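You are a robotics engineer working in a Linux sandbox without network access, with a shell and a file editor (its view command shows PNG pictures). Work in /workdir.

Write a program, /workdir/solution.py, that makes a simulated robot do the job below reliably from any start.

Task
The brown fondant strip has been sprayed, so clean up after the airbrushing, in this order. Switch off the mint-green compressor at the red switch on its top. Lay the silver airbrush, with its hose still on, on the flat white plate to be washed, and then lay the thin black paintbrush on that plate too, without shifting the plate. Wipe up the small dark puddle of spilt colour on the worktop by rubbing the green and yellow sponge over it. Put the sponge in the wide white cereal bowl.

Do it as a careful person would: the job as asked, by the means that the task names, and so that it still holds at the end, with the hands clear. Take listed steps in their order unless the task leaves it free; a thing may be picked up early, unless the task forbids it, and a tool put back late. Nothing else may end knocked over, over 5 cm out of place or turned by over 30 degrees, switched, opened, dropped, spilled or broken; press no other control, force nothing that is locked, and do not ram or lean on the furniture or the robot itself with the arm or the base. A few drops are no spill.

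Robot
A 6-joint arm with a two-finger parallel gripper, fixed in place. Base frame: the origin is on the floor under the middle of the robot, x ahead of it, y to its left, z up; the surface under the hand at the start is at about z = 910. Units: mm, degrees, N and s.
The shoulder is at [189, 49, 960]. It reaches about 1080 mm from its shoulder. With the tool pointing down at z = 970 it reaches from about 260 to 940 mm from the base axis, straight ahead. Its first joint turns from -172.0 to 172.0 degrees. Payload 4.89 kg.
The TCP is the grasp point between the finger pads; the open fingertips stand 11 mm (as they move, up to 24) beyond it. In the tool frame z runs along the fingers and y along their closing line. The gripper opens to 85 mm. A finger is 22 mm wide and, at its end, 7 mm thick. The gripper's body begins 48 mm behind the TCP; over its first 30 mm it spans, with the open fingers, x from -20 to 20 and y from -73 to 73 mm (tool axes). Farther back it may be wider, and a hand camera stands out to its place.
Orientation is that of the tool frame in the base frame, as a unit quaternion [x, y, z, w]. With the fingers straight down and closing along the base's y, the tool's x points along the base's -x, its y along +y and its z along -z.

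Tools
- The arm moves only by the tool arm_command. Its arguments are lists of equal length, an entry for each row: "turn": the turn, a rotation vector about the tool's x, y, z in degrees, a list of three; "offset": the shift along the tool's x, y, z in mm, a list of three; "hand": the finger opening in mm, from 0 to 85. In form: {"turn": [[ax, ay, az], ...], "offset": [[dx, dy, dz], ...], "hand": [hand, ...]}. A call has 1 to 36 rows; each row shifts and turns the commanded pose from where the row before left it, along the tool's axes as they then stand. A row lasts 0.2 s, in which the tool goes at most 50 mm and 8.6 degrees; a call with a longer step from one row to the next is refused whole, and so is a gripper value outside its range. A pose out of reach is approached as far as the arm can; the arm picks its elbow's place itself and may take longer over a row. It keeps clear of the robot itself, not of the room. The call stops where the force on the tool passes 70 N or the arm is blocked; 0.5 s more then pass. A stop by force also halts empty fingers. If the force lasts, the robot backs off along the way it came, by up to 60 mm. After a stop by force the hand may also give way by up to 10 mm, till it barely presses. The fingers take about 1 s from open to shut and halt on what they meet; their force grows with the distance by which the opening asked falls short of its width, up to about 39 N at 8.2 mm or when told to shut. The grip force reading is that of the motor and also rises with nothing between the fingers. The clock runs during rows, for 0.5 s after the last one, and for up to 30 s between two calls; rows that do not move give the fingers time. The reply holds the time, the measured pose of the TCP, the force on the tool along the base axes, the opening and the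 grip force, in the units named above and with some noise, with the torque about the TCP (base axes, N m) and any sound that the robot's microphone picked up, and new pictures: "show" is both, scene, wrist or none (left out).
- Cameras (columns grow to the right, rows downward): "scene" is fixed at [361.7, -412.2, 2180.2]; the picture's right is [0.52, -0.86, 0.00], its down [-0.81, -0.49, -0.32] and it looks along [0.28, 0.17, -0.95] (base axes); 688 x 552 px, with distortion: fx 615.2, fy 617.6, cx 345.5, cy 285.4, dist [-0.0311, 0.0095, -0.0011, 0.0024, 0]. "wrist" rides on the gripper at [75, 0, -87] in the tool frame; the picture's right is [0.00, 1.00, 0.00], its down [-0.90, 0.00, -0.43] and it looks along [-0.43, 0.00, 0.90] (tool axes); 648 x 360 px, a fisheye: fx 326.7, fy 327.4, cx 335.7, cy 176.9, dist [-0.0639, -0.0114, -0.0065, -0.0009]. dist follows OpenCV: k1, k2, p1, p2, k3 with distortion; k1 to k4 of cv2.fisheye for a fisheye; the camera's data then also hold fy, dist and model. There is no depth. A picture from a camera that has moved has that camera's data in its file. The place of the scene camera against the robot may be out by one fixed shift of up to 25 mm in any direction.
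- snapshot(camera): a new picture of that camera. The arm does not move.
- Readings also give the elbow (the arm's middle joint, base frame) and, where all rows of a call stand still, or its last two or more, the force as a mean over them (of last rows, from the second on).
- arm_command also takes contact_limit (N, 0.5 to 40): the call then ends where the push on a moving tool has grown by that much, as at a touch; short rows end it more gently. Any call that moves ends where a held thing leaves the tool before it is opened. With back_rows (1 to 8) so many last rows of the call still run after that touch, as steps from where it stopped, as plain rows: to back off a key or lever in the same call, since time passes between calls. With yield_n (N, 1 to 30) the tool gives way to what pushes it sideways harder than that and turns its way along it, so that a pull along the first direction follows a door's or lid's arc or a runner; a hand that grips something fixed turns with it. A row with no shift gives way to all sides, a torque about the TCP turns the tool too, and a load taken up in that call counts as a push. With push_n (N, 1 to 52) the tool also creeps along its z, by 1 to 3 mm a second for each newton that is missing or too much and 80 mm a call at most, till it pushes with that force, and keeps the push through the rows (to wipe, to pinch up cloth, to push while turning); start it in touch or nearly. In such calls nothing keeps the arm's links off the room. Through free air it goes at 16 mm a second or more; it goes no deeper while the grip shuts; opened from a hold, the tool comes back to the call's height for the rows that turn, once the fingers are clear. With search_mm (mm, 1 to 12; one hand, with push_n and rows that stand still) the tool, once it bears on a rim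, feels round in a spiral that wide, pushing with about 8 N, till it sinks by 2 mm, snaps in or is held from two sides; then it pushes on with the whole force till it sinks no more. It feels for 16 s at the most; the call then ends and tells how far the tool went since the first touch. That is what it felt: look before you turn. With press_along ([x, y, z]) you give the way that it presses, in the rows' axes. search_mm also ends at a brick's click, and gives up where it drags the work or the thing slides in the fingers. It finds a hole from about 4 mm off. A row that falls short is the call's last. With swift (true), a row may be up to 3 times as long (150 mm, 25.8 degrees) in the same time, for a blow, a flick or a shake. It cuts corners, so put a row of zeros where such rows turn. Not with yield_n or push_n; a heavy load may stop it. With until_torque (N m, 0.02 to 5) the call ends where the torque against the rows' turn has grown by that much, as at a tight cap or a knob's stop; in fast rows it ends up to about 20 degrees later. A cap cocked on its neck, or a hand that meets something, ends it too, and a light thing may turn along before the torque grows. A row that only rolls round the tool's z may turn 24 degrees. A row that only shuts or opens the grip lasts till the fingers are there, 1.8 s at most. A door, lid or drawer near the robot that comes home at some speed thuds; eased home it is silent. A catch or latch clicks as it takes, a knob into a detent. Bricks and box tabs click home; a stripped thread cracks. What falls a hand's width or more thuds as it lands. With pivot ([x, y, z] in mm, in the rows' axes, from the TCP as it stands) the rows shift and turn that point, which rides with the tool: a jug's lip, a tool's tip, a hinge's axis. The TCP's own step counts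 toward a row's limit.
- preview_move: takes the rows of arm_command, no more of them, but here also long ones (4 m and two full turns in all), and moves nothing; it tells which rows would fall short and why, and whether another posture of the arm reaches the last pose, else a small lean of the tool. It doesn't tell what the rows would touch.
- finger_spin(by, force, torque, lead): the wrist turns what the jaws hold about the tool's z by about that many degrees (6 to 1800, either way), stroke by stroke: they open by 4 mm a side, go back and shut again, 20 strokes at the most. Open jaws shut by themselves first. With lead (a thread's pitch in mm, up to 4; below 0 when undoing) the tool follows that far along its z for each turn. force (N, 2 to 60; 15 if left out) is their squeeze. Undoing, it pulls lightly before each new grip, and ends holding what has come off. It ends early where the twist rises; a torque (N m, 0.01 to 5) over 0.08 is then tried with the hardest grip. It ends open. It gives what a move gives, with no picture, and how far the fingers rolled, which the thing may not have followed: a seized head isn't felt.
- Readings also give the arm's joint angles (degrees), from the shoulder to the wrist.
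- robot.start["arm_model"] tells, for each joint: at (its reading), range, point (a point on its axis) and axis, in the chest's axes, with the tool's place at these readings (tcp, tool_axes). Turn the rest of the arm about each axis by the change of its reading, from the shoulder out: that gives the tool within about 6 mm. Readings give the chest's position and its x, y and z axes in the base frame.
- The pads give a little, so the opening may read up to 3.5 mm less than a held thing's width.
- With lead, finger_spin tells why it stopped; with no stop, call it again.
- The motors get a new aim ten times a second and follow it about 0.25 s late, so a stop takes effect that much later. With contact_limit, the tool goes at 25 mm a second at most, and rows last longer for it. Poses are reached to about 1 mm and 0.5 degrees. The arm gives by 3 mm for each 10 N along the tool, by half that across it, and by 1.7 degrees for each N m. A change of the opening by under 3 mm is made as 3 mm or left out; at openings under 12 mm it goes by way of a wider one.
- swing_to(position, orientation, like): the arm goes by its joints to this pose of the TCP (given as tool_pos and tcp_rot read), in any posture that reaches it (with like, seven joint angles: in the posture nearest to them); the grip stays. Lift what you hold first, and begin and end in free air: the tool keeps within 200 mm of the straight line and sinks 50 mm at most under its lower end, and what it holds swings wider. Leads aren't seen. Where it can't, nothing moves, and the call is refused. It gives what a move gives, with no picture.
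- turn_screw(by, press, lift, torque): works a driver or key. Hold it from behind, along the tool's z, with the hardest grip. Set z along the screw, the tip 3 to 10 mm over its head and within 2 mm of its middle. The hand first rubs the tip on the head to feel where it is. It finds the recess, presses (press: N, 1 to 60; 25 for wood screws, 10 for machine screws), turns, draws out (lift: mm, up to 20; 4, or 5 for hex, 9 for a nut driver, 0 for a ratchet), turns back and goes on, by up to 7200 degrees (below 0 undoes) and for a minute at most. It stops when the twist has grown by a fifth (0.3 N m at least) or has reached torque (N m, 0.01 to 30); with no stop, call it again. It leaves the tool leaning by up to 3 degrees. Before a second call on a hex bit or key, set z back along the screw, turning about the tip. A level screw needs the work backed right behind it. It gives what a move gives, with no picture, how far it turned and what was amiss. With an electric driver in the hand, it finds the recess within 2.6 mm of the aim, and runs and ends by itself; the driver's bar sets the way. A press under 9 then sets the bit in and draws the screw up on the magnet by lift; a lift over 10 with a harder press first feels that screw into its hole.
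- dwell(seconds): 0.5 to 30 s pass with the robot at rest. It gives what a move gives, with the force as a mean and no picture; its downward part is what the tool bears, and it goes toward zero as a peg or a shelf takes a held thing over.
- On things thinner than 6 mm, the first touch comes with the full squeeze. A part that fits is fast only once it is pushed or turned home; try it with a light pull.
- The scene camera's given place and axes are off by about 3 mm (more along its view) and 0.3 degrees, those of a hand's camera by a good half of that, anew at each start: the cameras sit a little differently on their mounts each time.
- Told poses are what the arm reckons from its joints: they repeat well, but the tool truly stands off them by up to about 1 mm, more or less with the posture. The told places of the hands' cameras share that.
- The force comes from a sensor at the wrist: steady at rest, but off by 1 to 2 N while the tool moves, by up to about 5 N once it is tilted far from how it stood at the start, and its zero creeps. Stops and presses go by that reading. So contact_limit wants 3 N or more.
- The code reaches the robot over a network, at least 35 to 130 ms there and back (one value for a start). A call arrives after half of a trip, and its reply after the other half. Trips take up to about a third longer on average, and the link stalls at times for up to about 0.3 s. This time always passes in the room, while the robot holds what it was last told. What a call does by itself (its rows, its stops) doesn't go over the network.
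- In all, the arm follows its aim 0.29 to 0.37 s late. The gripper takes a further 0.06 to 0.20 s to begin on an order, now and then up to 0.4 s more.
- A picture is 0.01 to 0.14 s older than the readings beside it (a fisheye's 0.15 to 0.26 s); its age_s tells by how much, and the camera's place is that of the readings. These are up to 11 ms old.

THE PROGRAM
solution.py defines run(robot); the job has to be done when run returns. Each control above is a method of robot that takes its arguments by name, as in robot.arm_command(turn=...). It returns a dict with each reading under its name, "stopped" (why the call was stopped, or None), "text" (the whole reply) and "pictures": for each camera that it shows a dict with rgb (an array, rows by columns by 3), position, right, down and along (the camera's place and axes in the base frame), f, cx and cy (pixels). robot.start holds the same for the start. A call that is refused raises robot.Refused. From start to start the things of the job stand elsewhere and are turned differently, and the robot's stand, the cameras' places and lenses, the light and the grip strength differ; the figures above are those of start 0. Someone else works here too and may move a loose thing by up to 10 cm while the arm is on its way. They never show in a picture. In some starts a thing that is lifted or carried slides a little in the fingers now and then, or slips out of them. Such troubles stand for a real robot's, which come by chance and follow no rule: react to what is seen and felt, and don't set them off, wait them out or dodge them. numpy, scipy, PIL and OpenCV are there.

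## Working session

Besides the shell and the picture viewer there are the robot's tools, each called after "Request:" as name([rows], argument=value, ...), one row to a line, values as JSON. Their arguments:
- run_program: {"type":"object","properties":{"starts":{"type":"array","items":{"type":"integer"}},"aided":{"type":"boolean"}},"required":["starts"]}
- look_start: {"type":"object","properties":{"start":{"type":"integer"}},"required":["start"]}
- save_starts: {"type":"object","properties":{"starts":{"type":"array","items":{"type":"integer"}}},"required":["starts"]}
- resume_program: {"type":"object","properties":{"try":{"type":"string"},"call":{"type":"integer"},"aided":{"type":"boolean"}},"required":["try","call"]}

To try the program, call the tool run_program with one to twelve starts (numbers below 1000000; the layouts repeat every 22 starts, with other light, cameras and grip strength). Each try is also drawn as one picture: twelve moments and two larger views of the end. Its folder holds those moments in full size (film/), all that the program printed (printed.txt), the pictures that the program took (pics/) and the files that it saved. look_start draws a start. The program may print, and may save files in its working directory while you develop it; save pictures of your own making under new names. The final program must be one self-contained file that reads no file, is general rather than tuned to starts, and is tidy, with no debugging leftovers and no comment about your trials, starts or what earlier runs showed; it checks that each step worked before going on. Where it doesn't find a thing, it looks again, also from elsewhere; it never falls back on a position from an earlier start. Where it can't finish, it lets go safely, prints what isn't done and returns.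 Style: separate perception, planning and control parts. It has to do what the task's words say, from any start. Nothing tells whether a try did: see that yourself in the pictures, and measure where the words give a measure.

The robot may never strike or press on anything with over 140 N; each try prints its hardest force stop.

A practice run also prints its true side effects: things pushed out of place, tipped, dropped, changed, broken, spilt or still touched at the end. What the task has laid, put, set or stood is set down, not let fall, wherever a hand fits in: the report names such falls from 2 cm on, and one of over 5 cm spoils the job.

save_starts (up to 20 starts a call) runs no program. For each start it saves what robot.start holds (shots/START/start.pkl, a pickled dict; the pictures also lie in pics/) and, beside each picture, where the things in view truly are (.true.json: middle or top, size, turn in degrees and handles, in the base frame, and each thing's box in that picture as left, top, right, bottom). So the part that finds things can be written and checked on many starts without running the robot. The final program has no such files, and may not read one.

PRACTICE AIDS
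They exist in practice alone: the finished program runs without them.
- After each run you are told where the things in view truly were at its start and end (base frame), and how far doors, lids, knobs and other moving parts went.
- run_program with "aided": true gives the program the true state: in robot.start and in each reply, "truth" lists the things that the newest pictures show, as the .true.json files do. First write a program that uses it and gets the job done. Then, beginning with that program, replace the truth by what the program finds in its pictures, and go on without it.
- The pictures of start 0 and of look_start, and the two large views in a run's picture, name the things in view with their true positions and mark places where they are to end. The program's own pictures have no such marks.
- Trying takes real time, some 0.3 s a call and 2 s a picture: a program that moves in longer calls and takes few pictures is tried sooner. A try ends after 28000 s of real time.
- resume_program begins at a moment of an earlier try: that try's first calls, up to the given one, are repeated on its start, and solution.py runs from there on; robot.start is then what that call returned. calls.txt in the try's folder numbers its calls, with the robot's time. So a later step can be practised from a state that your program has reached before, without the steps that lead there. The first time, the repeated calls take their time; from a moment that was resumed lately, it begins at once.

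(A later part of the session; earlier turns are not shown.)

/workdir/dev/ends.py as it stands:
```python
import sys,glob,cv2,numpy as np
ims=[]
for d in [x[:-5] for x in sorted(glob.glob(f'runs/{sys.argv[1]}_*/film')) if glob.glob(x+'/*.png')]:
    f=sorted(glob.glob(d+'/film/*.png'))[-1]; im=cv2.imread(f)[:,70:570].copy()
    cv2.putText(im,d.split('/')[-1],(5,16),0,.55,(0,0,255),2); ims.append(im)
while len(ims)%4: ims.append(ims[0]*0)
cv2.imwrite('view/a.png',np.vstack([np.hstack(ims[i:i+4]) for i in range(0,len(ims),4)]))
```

View /workdir/view/a.png

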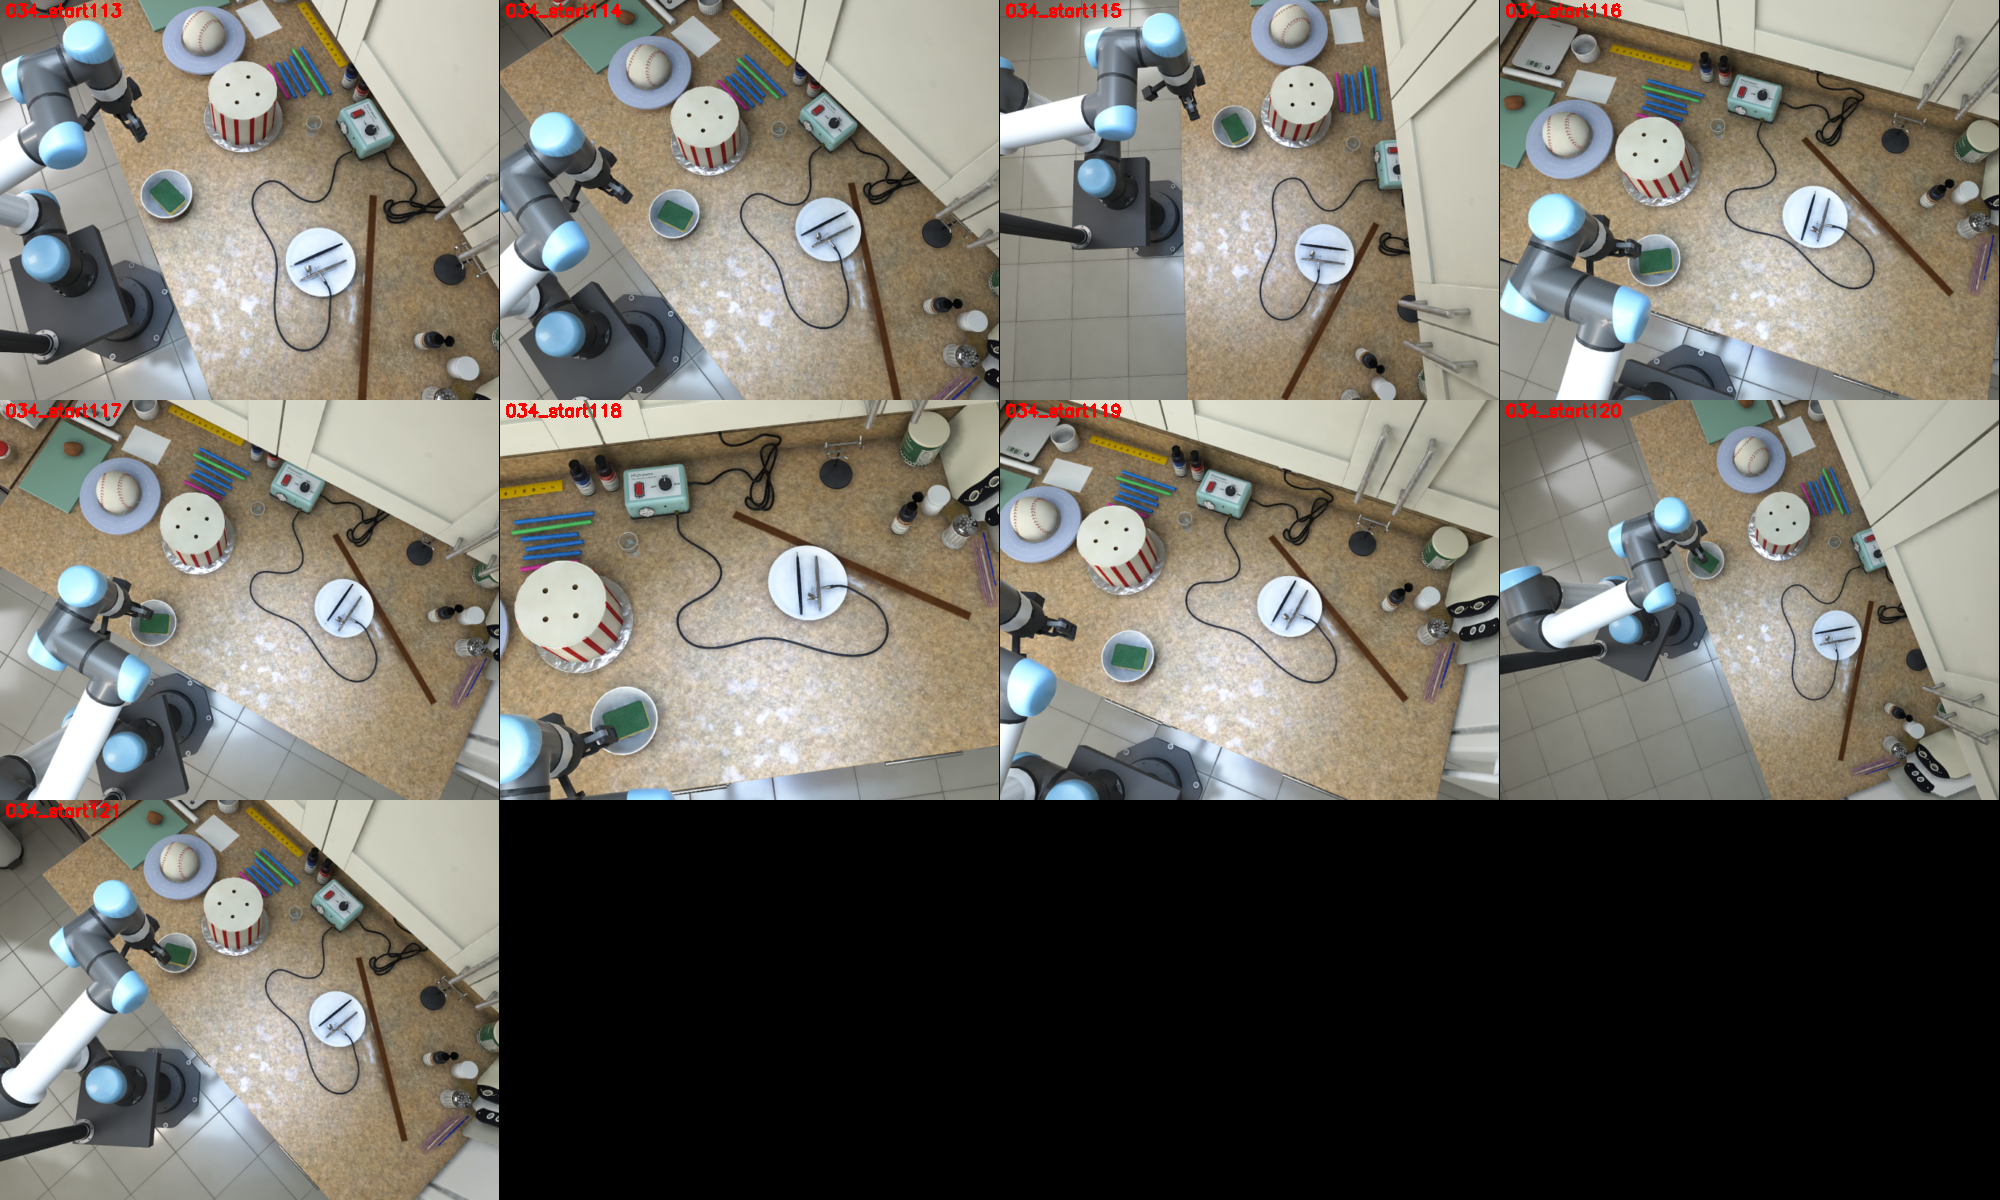

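Request:
run_program(starts=[4711,90210,31337,777,250001,65432,8128,123457,999001,5050,42424,600613])

```text
start 4711: the program ran to its end; ended at 179 s after 57 calls; force stops 0; side effects: none; picture: runs/035_start4711/film.png
truly, at the start (base frame, mm): compressor switch middle [1051.0, 44.0, 996.0], turned to 24.0 degrees (shut 0.0, open 24.0); airbrush middle [841.0, -573.0, 916.0], turned -81.0 degrees; side plate middle [749.0, -305.0, 920.0], turned -116.0 degrees; fine paintbrush middle [378.0, -360.0, 914.0], turned 77.0 degrees; sponge middle [449.0, -109.0, 926.0]; small bowl top [425.0, 51.0, 918.0], turned -22.0 degrees; cereal bowl middle [425.0, 51.0, 944.0], turned -22.0 degrees; striped cake middle [745.0, 220.0, 991.0], turned -90.0 degrees
truly, at the end (base frame, mm): compressor switch middle [1051.0, 44.0, 996.0], turned to -0.0 degrees (shut 0.0, open 24.0); airbrush middle [740.0, -341.0, 927.0], turned -16.0 degrees; side plate middle [748.0, -306.0, 920.0], turned -116.0 degrees; fine paintbrush middle [747.0, -285.0, 927.0], turned 179.0 degrees; sponge middle [425.0, 51.0, 950.0]; small bowl top [425.0, 51.0, 918.0], turned -22.0 degrees; cereal bowl middle [425.0, 51.0, 944.0], turned -22.0 degrees; striped cake middle [745.0, 220.0, 991.0], turned -90.0 degrees
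truly, parts that move: compressor switch turns from 0 (shut) to 24 (open) degrees: 24 at the start, -0 to 24 on the way, -0 at the end; pressure dial turns from 0 (shut) to 180 (open) degrees: 90 at the start, 90 to 90 on the way, 90 at the end; red colour flip lid turns from 0 (shut) to 165 (open) degrees: -0 at the start, -0 to -0 on the way, -0 at the end; blue colour flip lid turns from 0 (shut) to 165 (open) degrees: -0 at the start, -0 to -0 on the way, -0 at the end; brown colour flip lid turns from 0 (shut) to 165 (open) degrees: 104 at the start, 104 to 104 on the way, 104 at the end; airbrush trigger slides from 0 (shut) to 4 (open) mm: -0 at the start, -0 to -0 on the way, -0 at the end; stock cupboard drawer slides from 0 (shut) to 475 (open) mm: 0 at the start, 0 to 0 on the way, 0 at the end; top tool unit drawer slides from 0 (shut) to 475 (open) mm: 0 at the start, 0 to 0 on the way, 0 at the end
All done.

start 90210: the program ran to its end; ended at 176 s after 55 calls; force stops 0; side effects: none; picture: runs/035_start90210/film.png
truly, at the start (base frame, mm): compressor switch middle [783.0, 704.0, 996.0], turned to 24.0 degrees (shut 0.0, open 24.0); airbrush middle [1070.0, 120.0, 916.0], turned -36.0 degrees; side plate middle [828.0, 312.0, 920.0], turned -17.0 degrees; fine paintbrush middle [871.0, -140.0, 914.0], turned -35.0 degrees; sponge middle [525.0, 211.0, 926.0]; small bowl top [226.0, 368.0, 918.0], turned 173.0 degrees
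truly, at the end (base frame, mm): compressor switch middle [782.0, 704.0, 996.0], turned to -0.0 degrees (shut 0.0, open 24.0); airbrush middle [842.0, 279.0, 927.0], turned 20.0 degrees; side plate middle [828.0, 312.0, 920.0], turned -17.0 degrees; fine paintbrush middle [816.0, 328.0, 927.0], turned 35.0 degrees; sponge middle [226.0, 368.0, 950.0]; small bowl top [226.0, 368.0, 918.0], turned 173.0 degrees; cereal bowl middle [226.0, 368.0, 944.0], turned 173.0 degrees; striped cake middle [442.0, 612.0, 991.0], turned -45.0 degrees
truly, parts that move: compressor switch turns from 0 (shut) to 24 (open) degrees: 24 at the start, -0 to 24 on the way, -0 at the end; pressure dial turns from 0 (shut) to 180 (open) degrees: 90 at the start, 90 to 90 on the way, 90 at the end; red colour flip lid turns from 0 (shut) to 165 (open) degrees: -0 at the start, -0 to -0 on the way, -0 at the end; blue colour flip lid turns from 0 (shut) to 165 (open) degrees: -0 at the start, -0 to -0 on the way, -0 at the end; brown colour flip lid turns from 0 (shut) to 165 (open) degrees: 104 at the start, 104 to 104 on the way, 104 at the end; airbrush trigger slides from 0 (shut) to 4 (open) mm: -0 at the start, -0 to -0 on the way, -0 at the end; stock cupboard drawer slides from 0 (shut) to 475 (open) mm: 0 at the start, 0 to 0 on the way, 0 at the end; case lid turns from 0 (shut) to 115 (open) degrees: -0 at the start, -0 to -0 on the way, -0 at the end
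All done.

start 31337: the program ran to its end; ended at 194 s after 59 calls; force stops 0; side effects: none; picture: runs/035_start31337/film.png
truly, at the start (base frame, mm): compressor switch middle [1051.0, 44.0, 996.0], turned to 24.0 degrees (shut 0.0, open 24.0); airbrush middle [841.0, -572.0, 916.0], turned -81.0 degrees; side plate middle [782.0, -329.0, 920.0], turned -6.0 degrees; fine paintbrush middle [449.0, -558.0, 914.0], turned -159.0 degrees; sponge middle [435.0, -144.0, 926.0]; small bowl top [455.0, 48.0, 918.0], turned 135.0 degrees; cereal bowl middle [455.0, 48.0, 944.0], turned 135.0 degrees
truly, at the end (base frame, mm): compressor switch middle [1051.0, 44.0, 996.0], turned to -0.0 degrees (shut 0.0, open 24.0); airbrush middle [776.0, -363.0, 926.0], turned -22.0 degrees; side plate middle [782.0, -329.0, 920.0], turned -6.0 degrees; fine paintbrush middle [788.0, -309.0, 927.0], turned -7.0 degrees; sponge middle [455.0, 49.0, 950.0]; small bowl top [455.0, 48.0, 918.0], turned 135.0 degrees; cereal bowl middle [455.0, 48.0, 944.0], turned 135.0 degrees; striped cake middle [745.0, 220.0, 991.0], turned -90.0 degrees
truly, parts that move: compressor switch turns from 0 (shut) to 24 (open) degrees: 24 at the start, -0 to 24 on the way, -0 at the end; pressure dial turns from 0 (shut) to 180 (open) degrees: 90 at the start, 90 to 90 on the way, 90 at the end; red colour flip lid turns from 0 (shut) to 165 (open) degrees: -0 at the start, -0 to -0 on the way, -0 at the end; blue colour flip lid turns from 0 (shut) to 165 (open) degrees: -0 at the start, -0 to -0 on the way, -0 at the end; brown colour flip lid turns from 0 (shut) to 165 (open) degrees: 104 at the start, 104 to 104 on the way, 104 at the end; airbrush trigger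 slides from 0 (shut) to 4 (open) mm: -0 at the start, -0 to -0 on the way, -0 at the end; stock cupboard drawer slides from 0 (shut) to 475 (open) mm: 0 at the start, 0 to 0 on the way, 0 at the end; case lid turns from 0 (shut) to 115 (open) degrees: -0 at the start, -0 to -0 on the way, -0 at the end
All done.

start 777: the program ran to its end; ended at 182 s after 56 calls; force stops 0; side effects: none; picture: runs/035_start777/film.png
truly, at the start (base frame, mm): compressor switch middle [783.0, 704.0, 996.0], turned to 24.0 degrees (shut 0.0, open 24.0); airbrush middle [1070.0, 120.0, 916.0], turned -36.0 degrees; side plate middle [852.0, 241.0, 920.0], turned -125.0 degrees; fine paintbrush middle [723.0, -191.0, 914.0], turned 106.0 degrees; sponge middle [425.0, 270.0, 926.0]; small bowl top [232.0, 361.0, 918.0], turned -102.0 degrees
truly, at the end (base frame, mm): compressor switch middle [782.0, 704.0, 996.0], turned to -0.0 degrees (shut 0.0, open 24.0); airbrush middle [868.0, 209.0, 926.0], turned 24.0 degrees; side plate middle [852.0, 242.0, 920.0], turned -126.0 degrees; fine paintbrush middle [838.0, 258.0, 927.0], turned -142.0 degrees; sponge middle [230.0, 360.0, 951.0]; small bowl top [232.0, 361.0, 918.0], turned -102.0 degrees; cereal bowl middle [232.0, 361.0, 944.0], turned -102.0 degrees; striped cake middle [442.0, 612.0, 991.0], turned -45.0 degrees
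truly, parts that move: compressor switch turns from 0 (shut) to 24 (open) degrees: 24 at the start, -0 to 24 on the way, -0 at the end; pressure dial turns from 0 (shut) to 180 (open) degrees: 90 at the start, 90 to 90 on the way, 90 at the end; red colour flip lid turns from 0 (shut) to 165 (open) degrees: -0 at the start, -0 to -0 on the way, -0 at the end; blue colour flip lid turns from 0 (shut) to 165 (open) degrees: -0 at the start, -0 to -0 on the way, -0 at the end; brown colour flip lid turns from 0 (shut) to 165 (open) degrees: 104 at the start, 104 to 104 on the way, 104 at the end; airbrush trigger slides from 0 (shut) to 4 (open) mm: -0 at the start, -0 to -0 on the way, -0 at the end; stock cupboard drawer slides from 0 (shut) to 475 (open) mm: 0 at the start, 0 to 0 on the way, 0 at the end; top tool unit drawer slides from 0 (shut) to 475 (open) mm: 0 at the start, 0 to 0 on the way, 0 at the end
All done.

start 250001: the program ran to its end; ended at 186 s after 61 calls; force stops 0; side effects: none; picture: runs/035_start250001/film.png
truly, at the start (base frame, mm): compressor switch middle [1051.0, 44.0, 996.0], turned to 24.0 degrees (shut 0.0, open 24.0); airbrush middle [841.0, -573.0, 916.0], turned -81.0 degrees; side plate middle [787.0, -295.0, 920.0], turned -100.0 degrees; fine paintbrush middle [458.0, -398.0, 914.0], turned -177.0 degrees; sponge middle [403.0, -149.0, 926.0]; small bowl top [500.0, 174.0, 918.0], turned -173.0 degrees; cereal bowl middle [500.0, 174.0, 944.0], turned -173.0 degrees; striped cake middle [745.0, 220.0, 991.0], turned -90.0 degrees
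truly, at the end (base frame, mm): compressor switch middle [1051.0, 44.0, 996.0], turned to -0.0 degrees (shut 0.0, open 24.0); airbrush middle [777.0, -330.0, 927.0], turned -23.0 degrees; side plate middle [787.0, -295.0, 920.0], turned -100.0 degrees; fine paintbrush middle [791.0, -276.0, 927.0], turned 172.0 degrees; sponge middle [500.0, 174.0, 950.0]; cereal bowl middle [500.0, 174.0, 944.0], turned -173.0 degrees; striped cake middle [745.0, 220.0, 991.0], turned -90.0 degrees
truly, parts that move: compressor switch turns from 0 (shut) to 24 (open) degrees: 24 at the start, -0 to 24 on the way, -0 at the end; pressure dial turns from 0 (shut) to 180 (open) degrees: 90 at the start, 90 to 90 on the way, 90 at the end; red colour flip lid turns from 0 (shut) to 165 (open) degrees: -0 at the start, -0 to -0 on the way, -0 at the end; blue colour flip lid turns from 0 (shut) to 165 (open) degrees: -0 at the start, -0 to -0 on the way, -0 at the end; airbrush trigger slides from 0 (shut) to 4 (open) mm: -0 at the start, -0 to -0 on the way, -0 at the end; brown colour flip lid turns from 0 (shut) to 165 (open) degrees: 104 at the start, 104 to 104 on the way, 104 at the end; stock cupboard drawer slides from 0 (shut) to 475 (open) mm: 0 at the start, 0 to 0 on the way, 0 at the end; top tool unit drawer slides from 0 (shut) to 475 (open) mm: 0 at the start, 0 to 0 on the way, 0 at the end
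All done.

start 65432: the program ran to its end; ended at 177 s after 54 calls; force stops 0; side effects: none; picture: runs/035_start65432/film.png
truly, at the start (base frame, mm): compressor switch middle [1051.0, 44.0, 996.0], turned to 24.0 degrees (shut 0.0, open 24.0); airbrush middle [841.0, -573.0, 916.0], turned -81.0 degrees; side plate middle [830.0, -251.0, 920.0], turned -132.0 degrees; fine paintbrush middle [521.0, -409.0, 914.0], turned -36.0 degrees; sponge middle [370.0, -87.0, 926.0]; small bowl top [501.0, 76.0, 918.0], turned 80.0 degrees
truly, at the end (base frame, mm): compressor switch middle [1051.0, 44.0, 996.0], turned to -0.0 degrees (shut 0.0, open 24.0); airbrush middle [819.0, -284.0, 926.0], turned -28.0 degrees; side plate middle [830.0, -251.0, 920.0], turned -132.0 degrees; fine paintbrush middle [835.0, -230.0, 927.0], turned -13.0 degrees; sponge middle [501.0, 76.0, 950.0]; small bowl top [501.0, 76.0, 918.0], turned 80.0 degrees; cereal bowl middle [501.0, 76.0, 944.0], turned 80.0 degrees; striped cake middle [745.0, 220.0, 991.0], turned -90.0 degrees
truly, parts that move: compressor switch turns from 0 (shut) to 24 (open) degrees: 24 at the start, -0 to 24 on the way, -0 at the end; pressure dial turns from 0 (shut) to 180 (open) degrees: 90 at the start, 90 to 90 on the way, 90 at the end; red colour flip lid turns from 0 (shut) to 165 (open) degrees: -0 at the start, -0 to -0 on the way, -0 at the end; blue colour flip lid turns from 0 (shut) to 165 (open) degrees: -0 at the start, -0 to -0 on the way, -0 at the end; airbrush trigger slides from 0 (shut) to 4 (open) mm: -0 at the start, -0 to -0 on the way, -0 at the end; brown colour flip lid turns from 0 (shut) to 165 (open) degrees: 104 at the start, 104 to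 104 on the way, 104 at the end; stock cupboard drawer slides from 0 (shut) to 475 (open) mm: 0 at the start, 0 to 0 on the way, 0 at the end; top tool unit drawer slides from 0 (shut) to 475 (open) mm: 0 at the start, 0 to 0 on the way, 0 at the end
All done.

start 8128: the program ran to its end; ended at 181 s after 57 calls; force stops 0; side effects: none; picture: runs/035_start8128/film.png
truly, at the start (base frame, mm): compressor switch middle [783.0, 704.0, 996.0], turned to 24.0 degrees (shut 0.0, open 24.0); airbrush middle [1070.0, 119.0, 916.0], turned -36.0 degrees; side plate middle [828.0, 312.0, 920.0], turned -17.0 degrees; fine paintbrush middle [871.0, -140.0, 914.0], turned -35.0 degrees; sponge middle [525.0, 211.0, 926.0]; small bowl top [226.0, 368.0, 918.0], turned 173.0 degrees; cereal bowl middle [226.0, 368.0, 944.0], turned 173.0 degrees
truly, at the end (base frame, mm): compressor switch middle [782.0, 703.0, 996.0], turned to -0.0 degrees (shut 0.0, open 24.0); airbrush middle [843.0, 279.0, 926.0], turned 20.0 degrees; side plate middle [828.0, 312.0, 920.0], turned -17.0 degrees; fine paintbrush middle [815.0, 329.0, 927.0], turned 35.0 degrees; sponge middle [226.0, 368.0, 950.0]; small bowl top [226.0, 368.0, 918.0], turned 173.0 degrees; cereal bowl middle [226.0, 368.0, 944.0], turned 173.0 degrees; striped cake middle [442.0, 612.0, 991.0], turned -45.0 degrees
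truly, parts that move: compressor switch turns from 0 (shut) to 24 (open) degrees: 24 at the start, -0 to 24 on the way, -0 at the end; pressure dial turns from 0 (shut) to 180 (open) degrees: 90 at the start, 90 to 90 on the way, 90 at the end; red colour flip lid turns from 0 (shut) to 165 (open) degrees: -0 at the start, -0 to -0 on the way, -0 at the end; blue colour flip lid turns from 0 (shut) to 165 (open) degrees: -0 at the start, -0 to -0 on the way, -0 at the end; brown colour flip lid turns from 0 (shut) to 165 (open) degrees: 104 at the start, 104 to 104 on the way, 104 at the end; airbrush trigger slides from 0 (shut) to 4 (open) mm: -0 at the start, -0 to -0 on the way, -0 at the end; stock cupboard drawer slides from 0 (shut) to 475 (open) mm: 0 at the start, 0 to 0 on the way, 0 at the end; case lid turns from 0 (shut) to 115 (open) degrees: -0 at the start, -0 to -0 on the way, -0 at the end
All done.

start 123457: the program ran to its end; ended at 175 s after 54 calls; force stops 0; side effects: none; picture: runs/035_start123457/film.png
truly, at the start (base frame, mm): compressor switch middle [1051.0, 44.0, 996.0], turned to 24.0 degrees (shut 0.0, open 24.0); airbrush middle [841.0, -573.0, 916.0], turned -81.0 degrees; side plate middle [787.0, -295.0, 920.0], turned -100.0 degrees; fine paintbrush middle [458.0, -398.0, 914.0], turned -177.0 degrees; sponge middle [403.0, -149.0, 926.0]; small bowl top [500.0, 174.0, 918.0], turned -173.0 degrees
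truly, at the end (base frame, mm): compressor switch middle [1051.0, 44.0, 996.0], turned to -0.0 degrees (shut 0.0, open 24.0); airbrush middle [777.0, -330.0, 927.0], turned -23.0 degrees; side plate middle [787.0, -295.0, 920.0], turned -100.0 degrees; fine paintbrush middle [790.0, -275.0, 927.0], turned 171.0 degrees; sponge middle [500.0, 174.0, 950.0]; cereal bowl middle [500.0, 174.0, 944.0], turned -173.0 degrees; striped cake middle [745.0, 220.0, 991.0], turned -90.0 degrees
truly, parts that move: compressor switch turns from 0 (shut) to 24 (open) degrees: 24 at the start, -0 to 24 on the way, -0 at the end; pressure dial turns from 0 (shut) to 180 (open) degrees: 90 at the start, 90 to 90 on the way, 90 at the end; red colour flip lid turns from 0 (shut) to 165 (open) degrees: -0 at the start, -0 to -0 on the way, -0 at the end; blue colour flip lid turns from 0 (shut) to 165 (open) degrees: -0 at the start, -0 to -0 on the way, -0 at the end; airbrush trigger slides from 0 (shut) to 4 (open) mm: -0 at the start, -0 to -0 on the way, -0 at the end; brown colour flip lid turns from 0 (shut) to 165 (open) degrees: 104 at the start, 104 to 104 on the way, 104 at the end; stock cupboard drawer slides from 0 (shut) to 475 (open) mm: 0 at the start, 0 to 0 on the way, 0 at the end; top tool unit drawer slides from 0 (shut) to 475 (open) mm: 0 at the start, 0 to 0 on the way, 0 at the end
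All done.

start 999001: the program ran to its end; ended at 198 s after 58 calls; force stops 0; side effects: none; picture: runs/035_start999001/film.png
truly, at the start (base frame, mm): compressor switch middle [1051.0, 44.0, 996.0], turned to 24.0 degrees (shut 0.0, open 24.0); airbrush middle [841.0, -572.0, 916.0], turned -81.0 degrees; side plate middle [749.0, -305.0, 920.0], turned -116.0 degrees; fine paintbrush middle [378.0, -360.0, 914.0], turned 77.0 degrees; sponge middle [449.0, -109.0, 926.0]; small bowl top [425.0, 51.0, 918.0], turned -22.0 degrees
truly, at the end (base frame, mm): compressor switch middle [1051.0, 44.0, 996.0], turned to -0.0 degrees (shut 0.0, open 24.0); airbrush middle [741.0, -340.0, 926.0], turned -16.0 degrees; side plate middle [749.0, -305.0, 920.0], turned -116.0 degrees; fine paintbrush middle [748.0, -283.0, 927.0], turned 179.0 degrees; sponge middle [425.0, 51.0, 950.0]; small bowl top [425.0, 51.0, 918.0], turned -22.0 degrees; cereal bowl middle [425.0, 51.0, 944.0], turned -22.0 degrees; striped cake middle [745.0, 220.0, 991.0], turned -90.0 degrees
truly, parts that move: compressor switch turns from 0 (shut) to 24 (open) degrees: 24 at the start, -0 to 24 on the way, -0 at the end; pressure dial turns from 0 (shut) to 180 (open) degrees: 90 at the start, 90 to 90 on the way, 90 at the end; red colour flip lid turns from 0 (shut) to 165 (open) degrees: -0 at the start, -0 to -0 on the way, -0 at the end; blue colour flip lid turns from 0 (shut) to 165 (open) degrees: -0 at the start, -0 to -0 on the way, -0 at the end; brown colour flip lid turns from 0 (shut) to 165 (open) degrees: 104 at the start, 104 to 104 on the way, 104 at the end; airbrush trigger slides from 0 (shut) to 4 (open) mm: -0 at the start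, -0 to -0 on the way, -0 at the end; stock cupboard drawer slides from 0 (shut) to 475 (open) mm: 0 at the start, 0 to 0 on the way, 0 at the end; top tool unit drawer slides from 0 (shut) to 475 (open) mm: 0 at the start, 0 to 0 on the way, 0 at the end
All done.

start 5050: the program ran to its end; ended at 179 s after 56 calls; force stops 0; side effects: none; picture: runs/035_start5050/film.png
truly, at the start (base frame, mm): compressor switch middle [747.0, 740.0, 996.0], turned to 24.0 degrees (shut 0.0, open 24.0); airbrush middle [1035.0, 155.0, 916.0], turned -36.0 degrees; side plate middle [820.0, 278.0, 920.0], turned 21.0 degrees; fine paintbrush middle [656.0, -87.0, 914.0], turned 114.0 degrees; sponge middle [332.0, 177.0, 926.0]; small bowl top [232.0, 453.0, 918.0], turned -86.0 degrees
truly, at the end (base frame, mm): compressor switch middle [747.0, 739.0, 996.0], turned to -0.0 degrees (shut 0.0, open 24.0); airbrush middle [839.0, 247.0, 926.0], turned 24.0 degrees; side plate middle [820.0, 278.0, 920.0], turned 20.0 degrees; fine paintbrush middle [810.0, 295.0, 927.0], turned -141.0 degrees; sponge middle [231.0, 453.0, 950.0]; small bowl top [232.0, 453.0, 918.0], turned -86.0 degrees; cereal bowl middle [232.0, 453.0, 944.0], turned -86.0 degrees; striped cake middle [406.0, 647.0, 991.0], turned -45.0 degrees
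truly, parts that move: compressor switch turns from 0 (shut) to 24 (open) degrees: 24 at the start, -0 to 24 on the way, -0 at the end; pressure dial turns from 0 (shut) to 180 (open) degrees: 90 at the start, 90 to 90 on the way, 90 at the end; red colour flip lid turns from 0 (shut) to 165 (open) degrees: -0 at the start, -0 to -0 on the way, -0 at the end; blue colour flip lid turns from 0 (shut) to 165 (open) degrees: -0 at the start, -0 to -0 on the way, -0 at the end; brown colour flip lid turns from 0 (shut) to 165 (open) degrees: 104 at the start, 104 to 104 on the way, 104 at the end; airbrush trigger slides from 0 (shut) to 4 (open) mm: -0 at the start, -0 to -0 on the way, -0 at the end; stock cupboard drawer slides from 0 (shut) to 475 (open) mm: 0 at the start, 0 to 0 on the way, 0 at the end; top tool unit drawer slides from 0 (shut) to 475 (open) mm: 0 at the start, 0 to 0 on the way, 0 at the end
All done.

start 42424: the program ran to its end; ended at 175 s after 54 calls; force stops 0; side effects: none; picture: runs/035_start42424/film.png
truly, at the start (base frame, mm): compressor switch middle [1051.0, 44.0, 996.0], turned to 24.0 degrees (shut 0.0, open 24.0); airbrush middle [841.0, -573.0, 916.0], turned -81.0 degrees; side plate middle [774.0, -349.0, 920.0], turned 178.0 degrees; fine paintbrush middle [412.0, -552.0, 914.0], turned -27.0 degrees; sponge middle [460.0, -111.0, 926.0]; small bowl top [488.0, 117.0, 918.0], turned -61.0 degrees
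truly, at the end (base frame, mm): compressor switch middle [1051.0, 44.0, 996.0], turned to -0.0 degrees (shut 0.0, open 24.0); airbrush middle [764.0, -383.0, 926.0], turned -21.0 degrees; side plate middle [774.0, -349.0, 920.0], turned 178.0 degrees; fine paintbrush middle [776.0, -327.0, 927.0], turned -6.0 degrees; sponge middle [489.0, 117.0, 950.0]; small bowl top [488.0, 117.0, 918.0], turned -61.0 degrees; cereal bowl middle [488.0, 117.0, 944.0], turned -61.0 degrees; striped cake middle [745.0, 220.0, 991.0], turned -90.0 degrees
truly, parts that move: compressor switch turns from 0 (shut) to 24 (open) degrees: 24 at the start, -0 to 24 on the way, -0 at the end; pressure dial turns from 0 (shut) to 180 (open) degrees: 90 at the start, 90 to 90 on the way, 90 at the end; red colour flip lid turns from 0 (shut) to 165 (open) degrees: -0 at the start, -0 to -0 on the way, -0 at the end; blue colour flip lid turns from 0 (shut) to 165 (open) degrees: -0 at the start, -0 to -0 on the way, -0 at the end; brown colour flip lid turns from 0 (shut) to 165 (open) degrees: 104 at the start, 104 to 104 on the way, 104 at the end; airbrush trigger slides from 0 (shut) to 4 (open) mm: -0 at the start, -0 to -0 on the way, -0 at the end; stock cupboard drawer slides from 0 (shut) to 475 (open) mm: 0 at the start, 0 to 0 on the way, 0 at the end; case lid turns from 0 (shut) to 115 (open) degrees: -0 at the start, -0 to -0 on the way, -0 at the end
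All done.

start 600613: the program ran to its end; ended at 189 s after 55 calls; force stops 0; side effects: none; picture: runs/035_start600613/film.png
truly, at the start (base frame, mm): compressor switch middle [783.0, 704.0, 996.0], turned to 24.0 degrees (shut 0.0, open 24.0); airbrush middle [1070.0, 120.0, 916.0], turned -36.0 degrees; side plate middle [889.0, 273.0, 921.0], turned 23.0 degrees; fine paintbrush middle [868.0, -290.0, 914.0], turned -157.0 degrees; sponge middle [549.0, 207.0, 926.0]; small bowl top [234.0, 371.0, 918.0], turned 64.0 degrees
truly, at the end (base frame, mm): compressor switch middle [782.0, 704.0, 996.0], turned to -0.0 degrees (shut 0.0, open 24.0); airbrush middle [901.0, 240.0, 927.0], turned 14.0 degrees; side plate middle [888.0, 273.0, 921.0], turned 22.0 degrees; fine paintbrush middle [879.0, 292.0, 928.0], turned -151.0 degrees; sponge middle [234.0, 372.0, 950.0]; small bowl top [234.0, 371.0, 918.0], turned 64.0 degrees; cereal bowl middle [234.0, 371.0, 944.0], turned 64.0 degrees; striped cake middle [442.0, 612.0, 991.0], turned -45.0 degrees
truly, parts that move: compressor switch turns from 0 (shut) to 24 (open) degrees: 24 at the start, -0 to 24 on the way, -0 at the end; pressure dial turns from 0 (shut) to 180 (open) degrees: 90 at the start, 90 to 90 on the way, 90 at the end; red colour flip lid turns from 0 (shut) to 165 (open) degrees: -0 at the start, -0 to -0 on the way, -0 at the end; blue colour flip lid turns from 0 (shut) to 165 (open) degrees: -0 at the start, -0 to -0 on the way, -0 at the end; brown colour flip lid turns from 0 (shut) to 165 (open) degrees: 104 at the start, 104 to 104 on the way, 104 at the end; airbrush trigger slides from 0 (shut) to 4 (open) mm: -0 at the start, -0 to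 -0 on the way, -0 at the end; stock cupboard drawer slides from 0 (shut) to 475 (open) mm: 0 at the start, 0 to 0 on the way, 0 at the end; case lid turns from 0 (shut) to 115 (open) degrees: -0 at the start, -0 to -0 on the way, -0 at the end
All done.
```

```bash
cd /workdir && cmp solution.py dev/final_v1.py && echo same && wc -l solution.py && python3 dev/ends.py 035 && ls runs | tail -5
```

```text
same
1499 solution.py
035_start65432
035_start777
035_start8128
035_start90210
035_start999001
```

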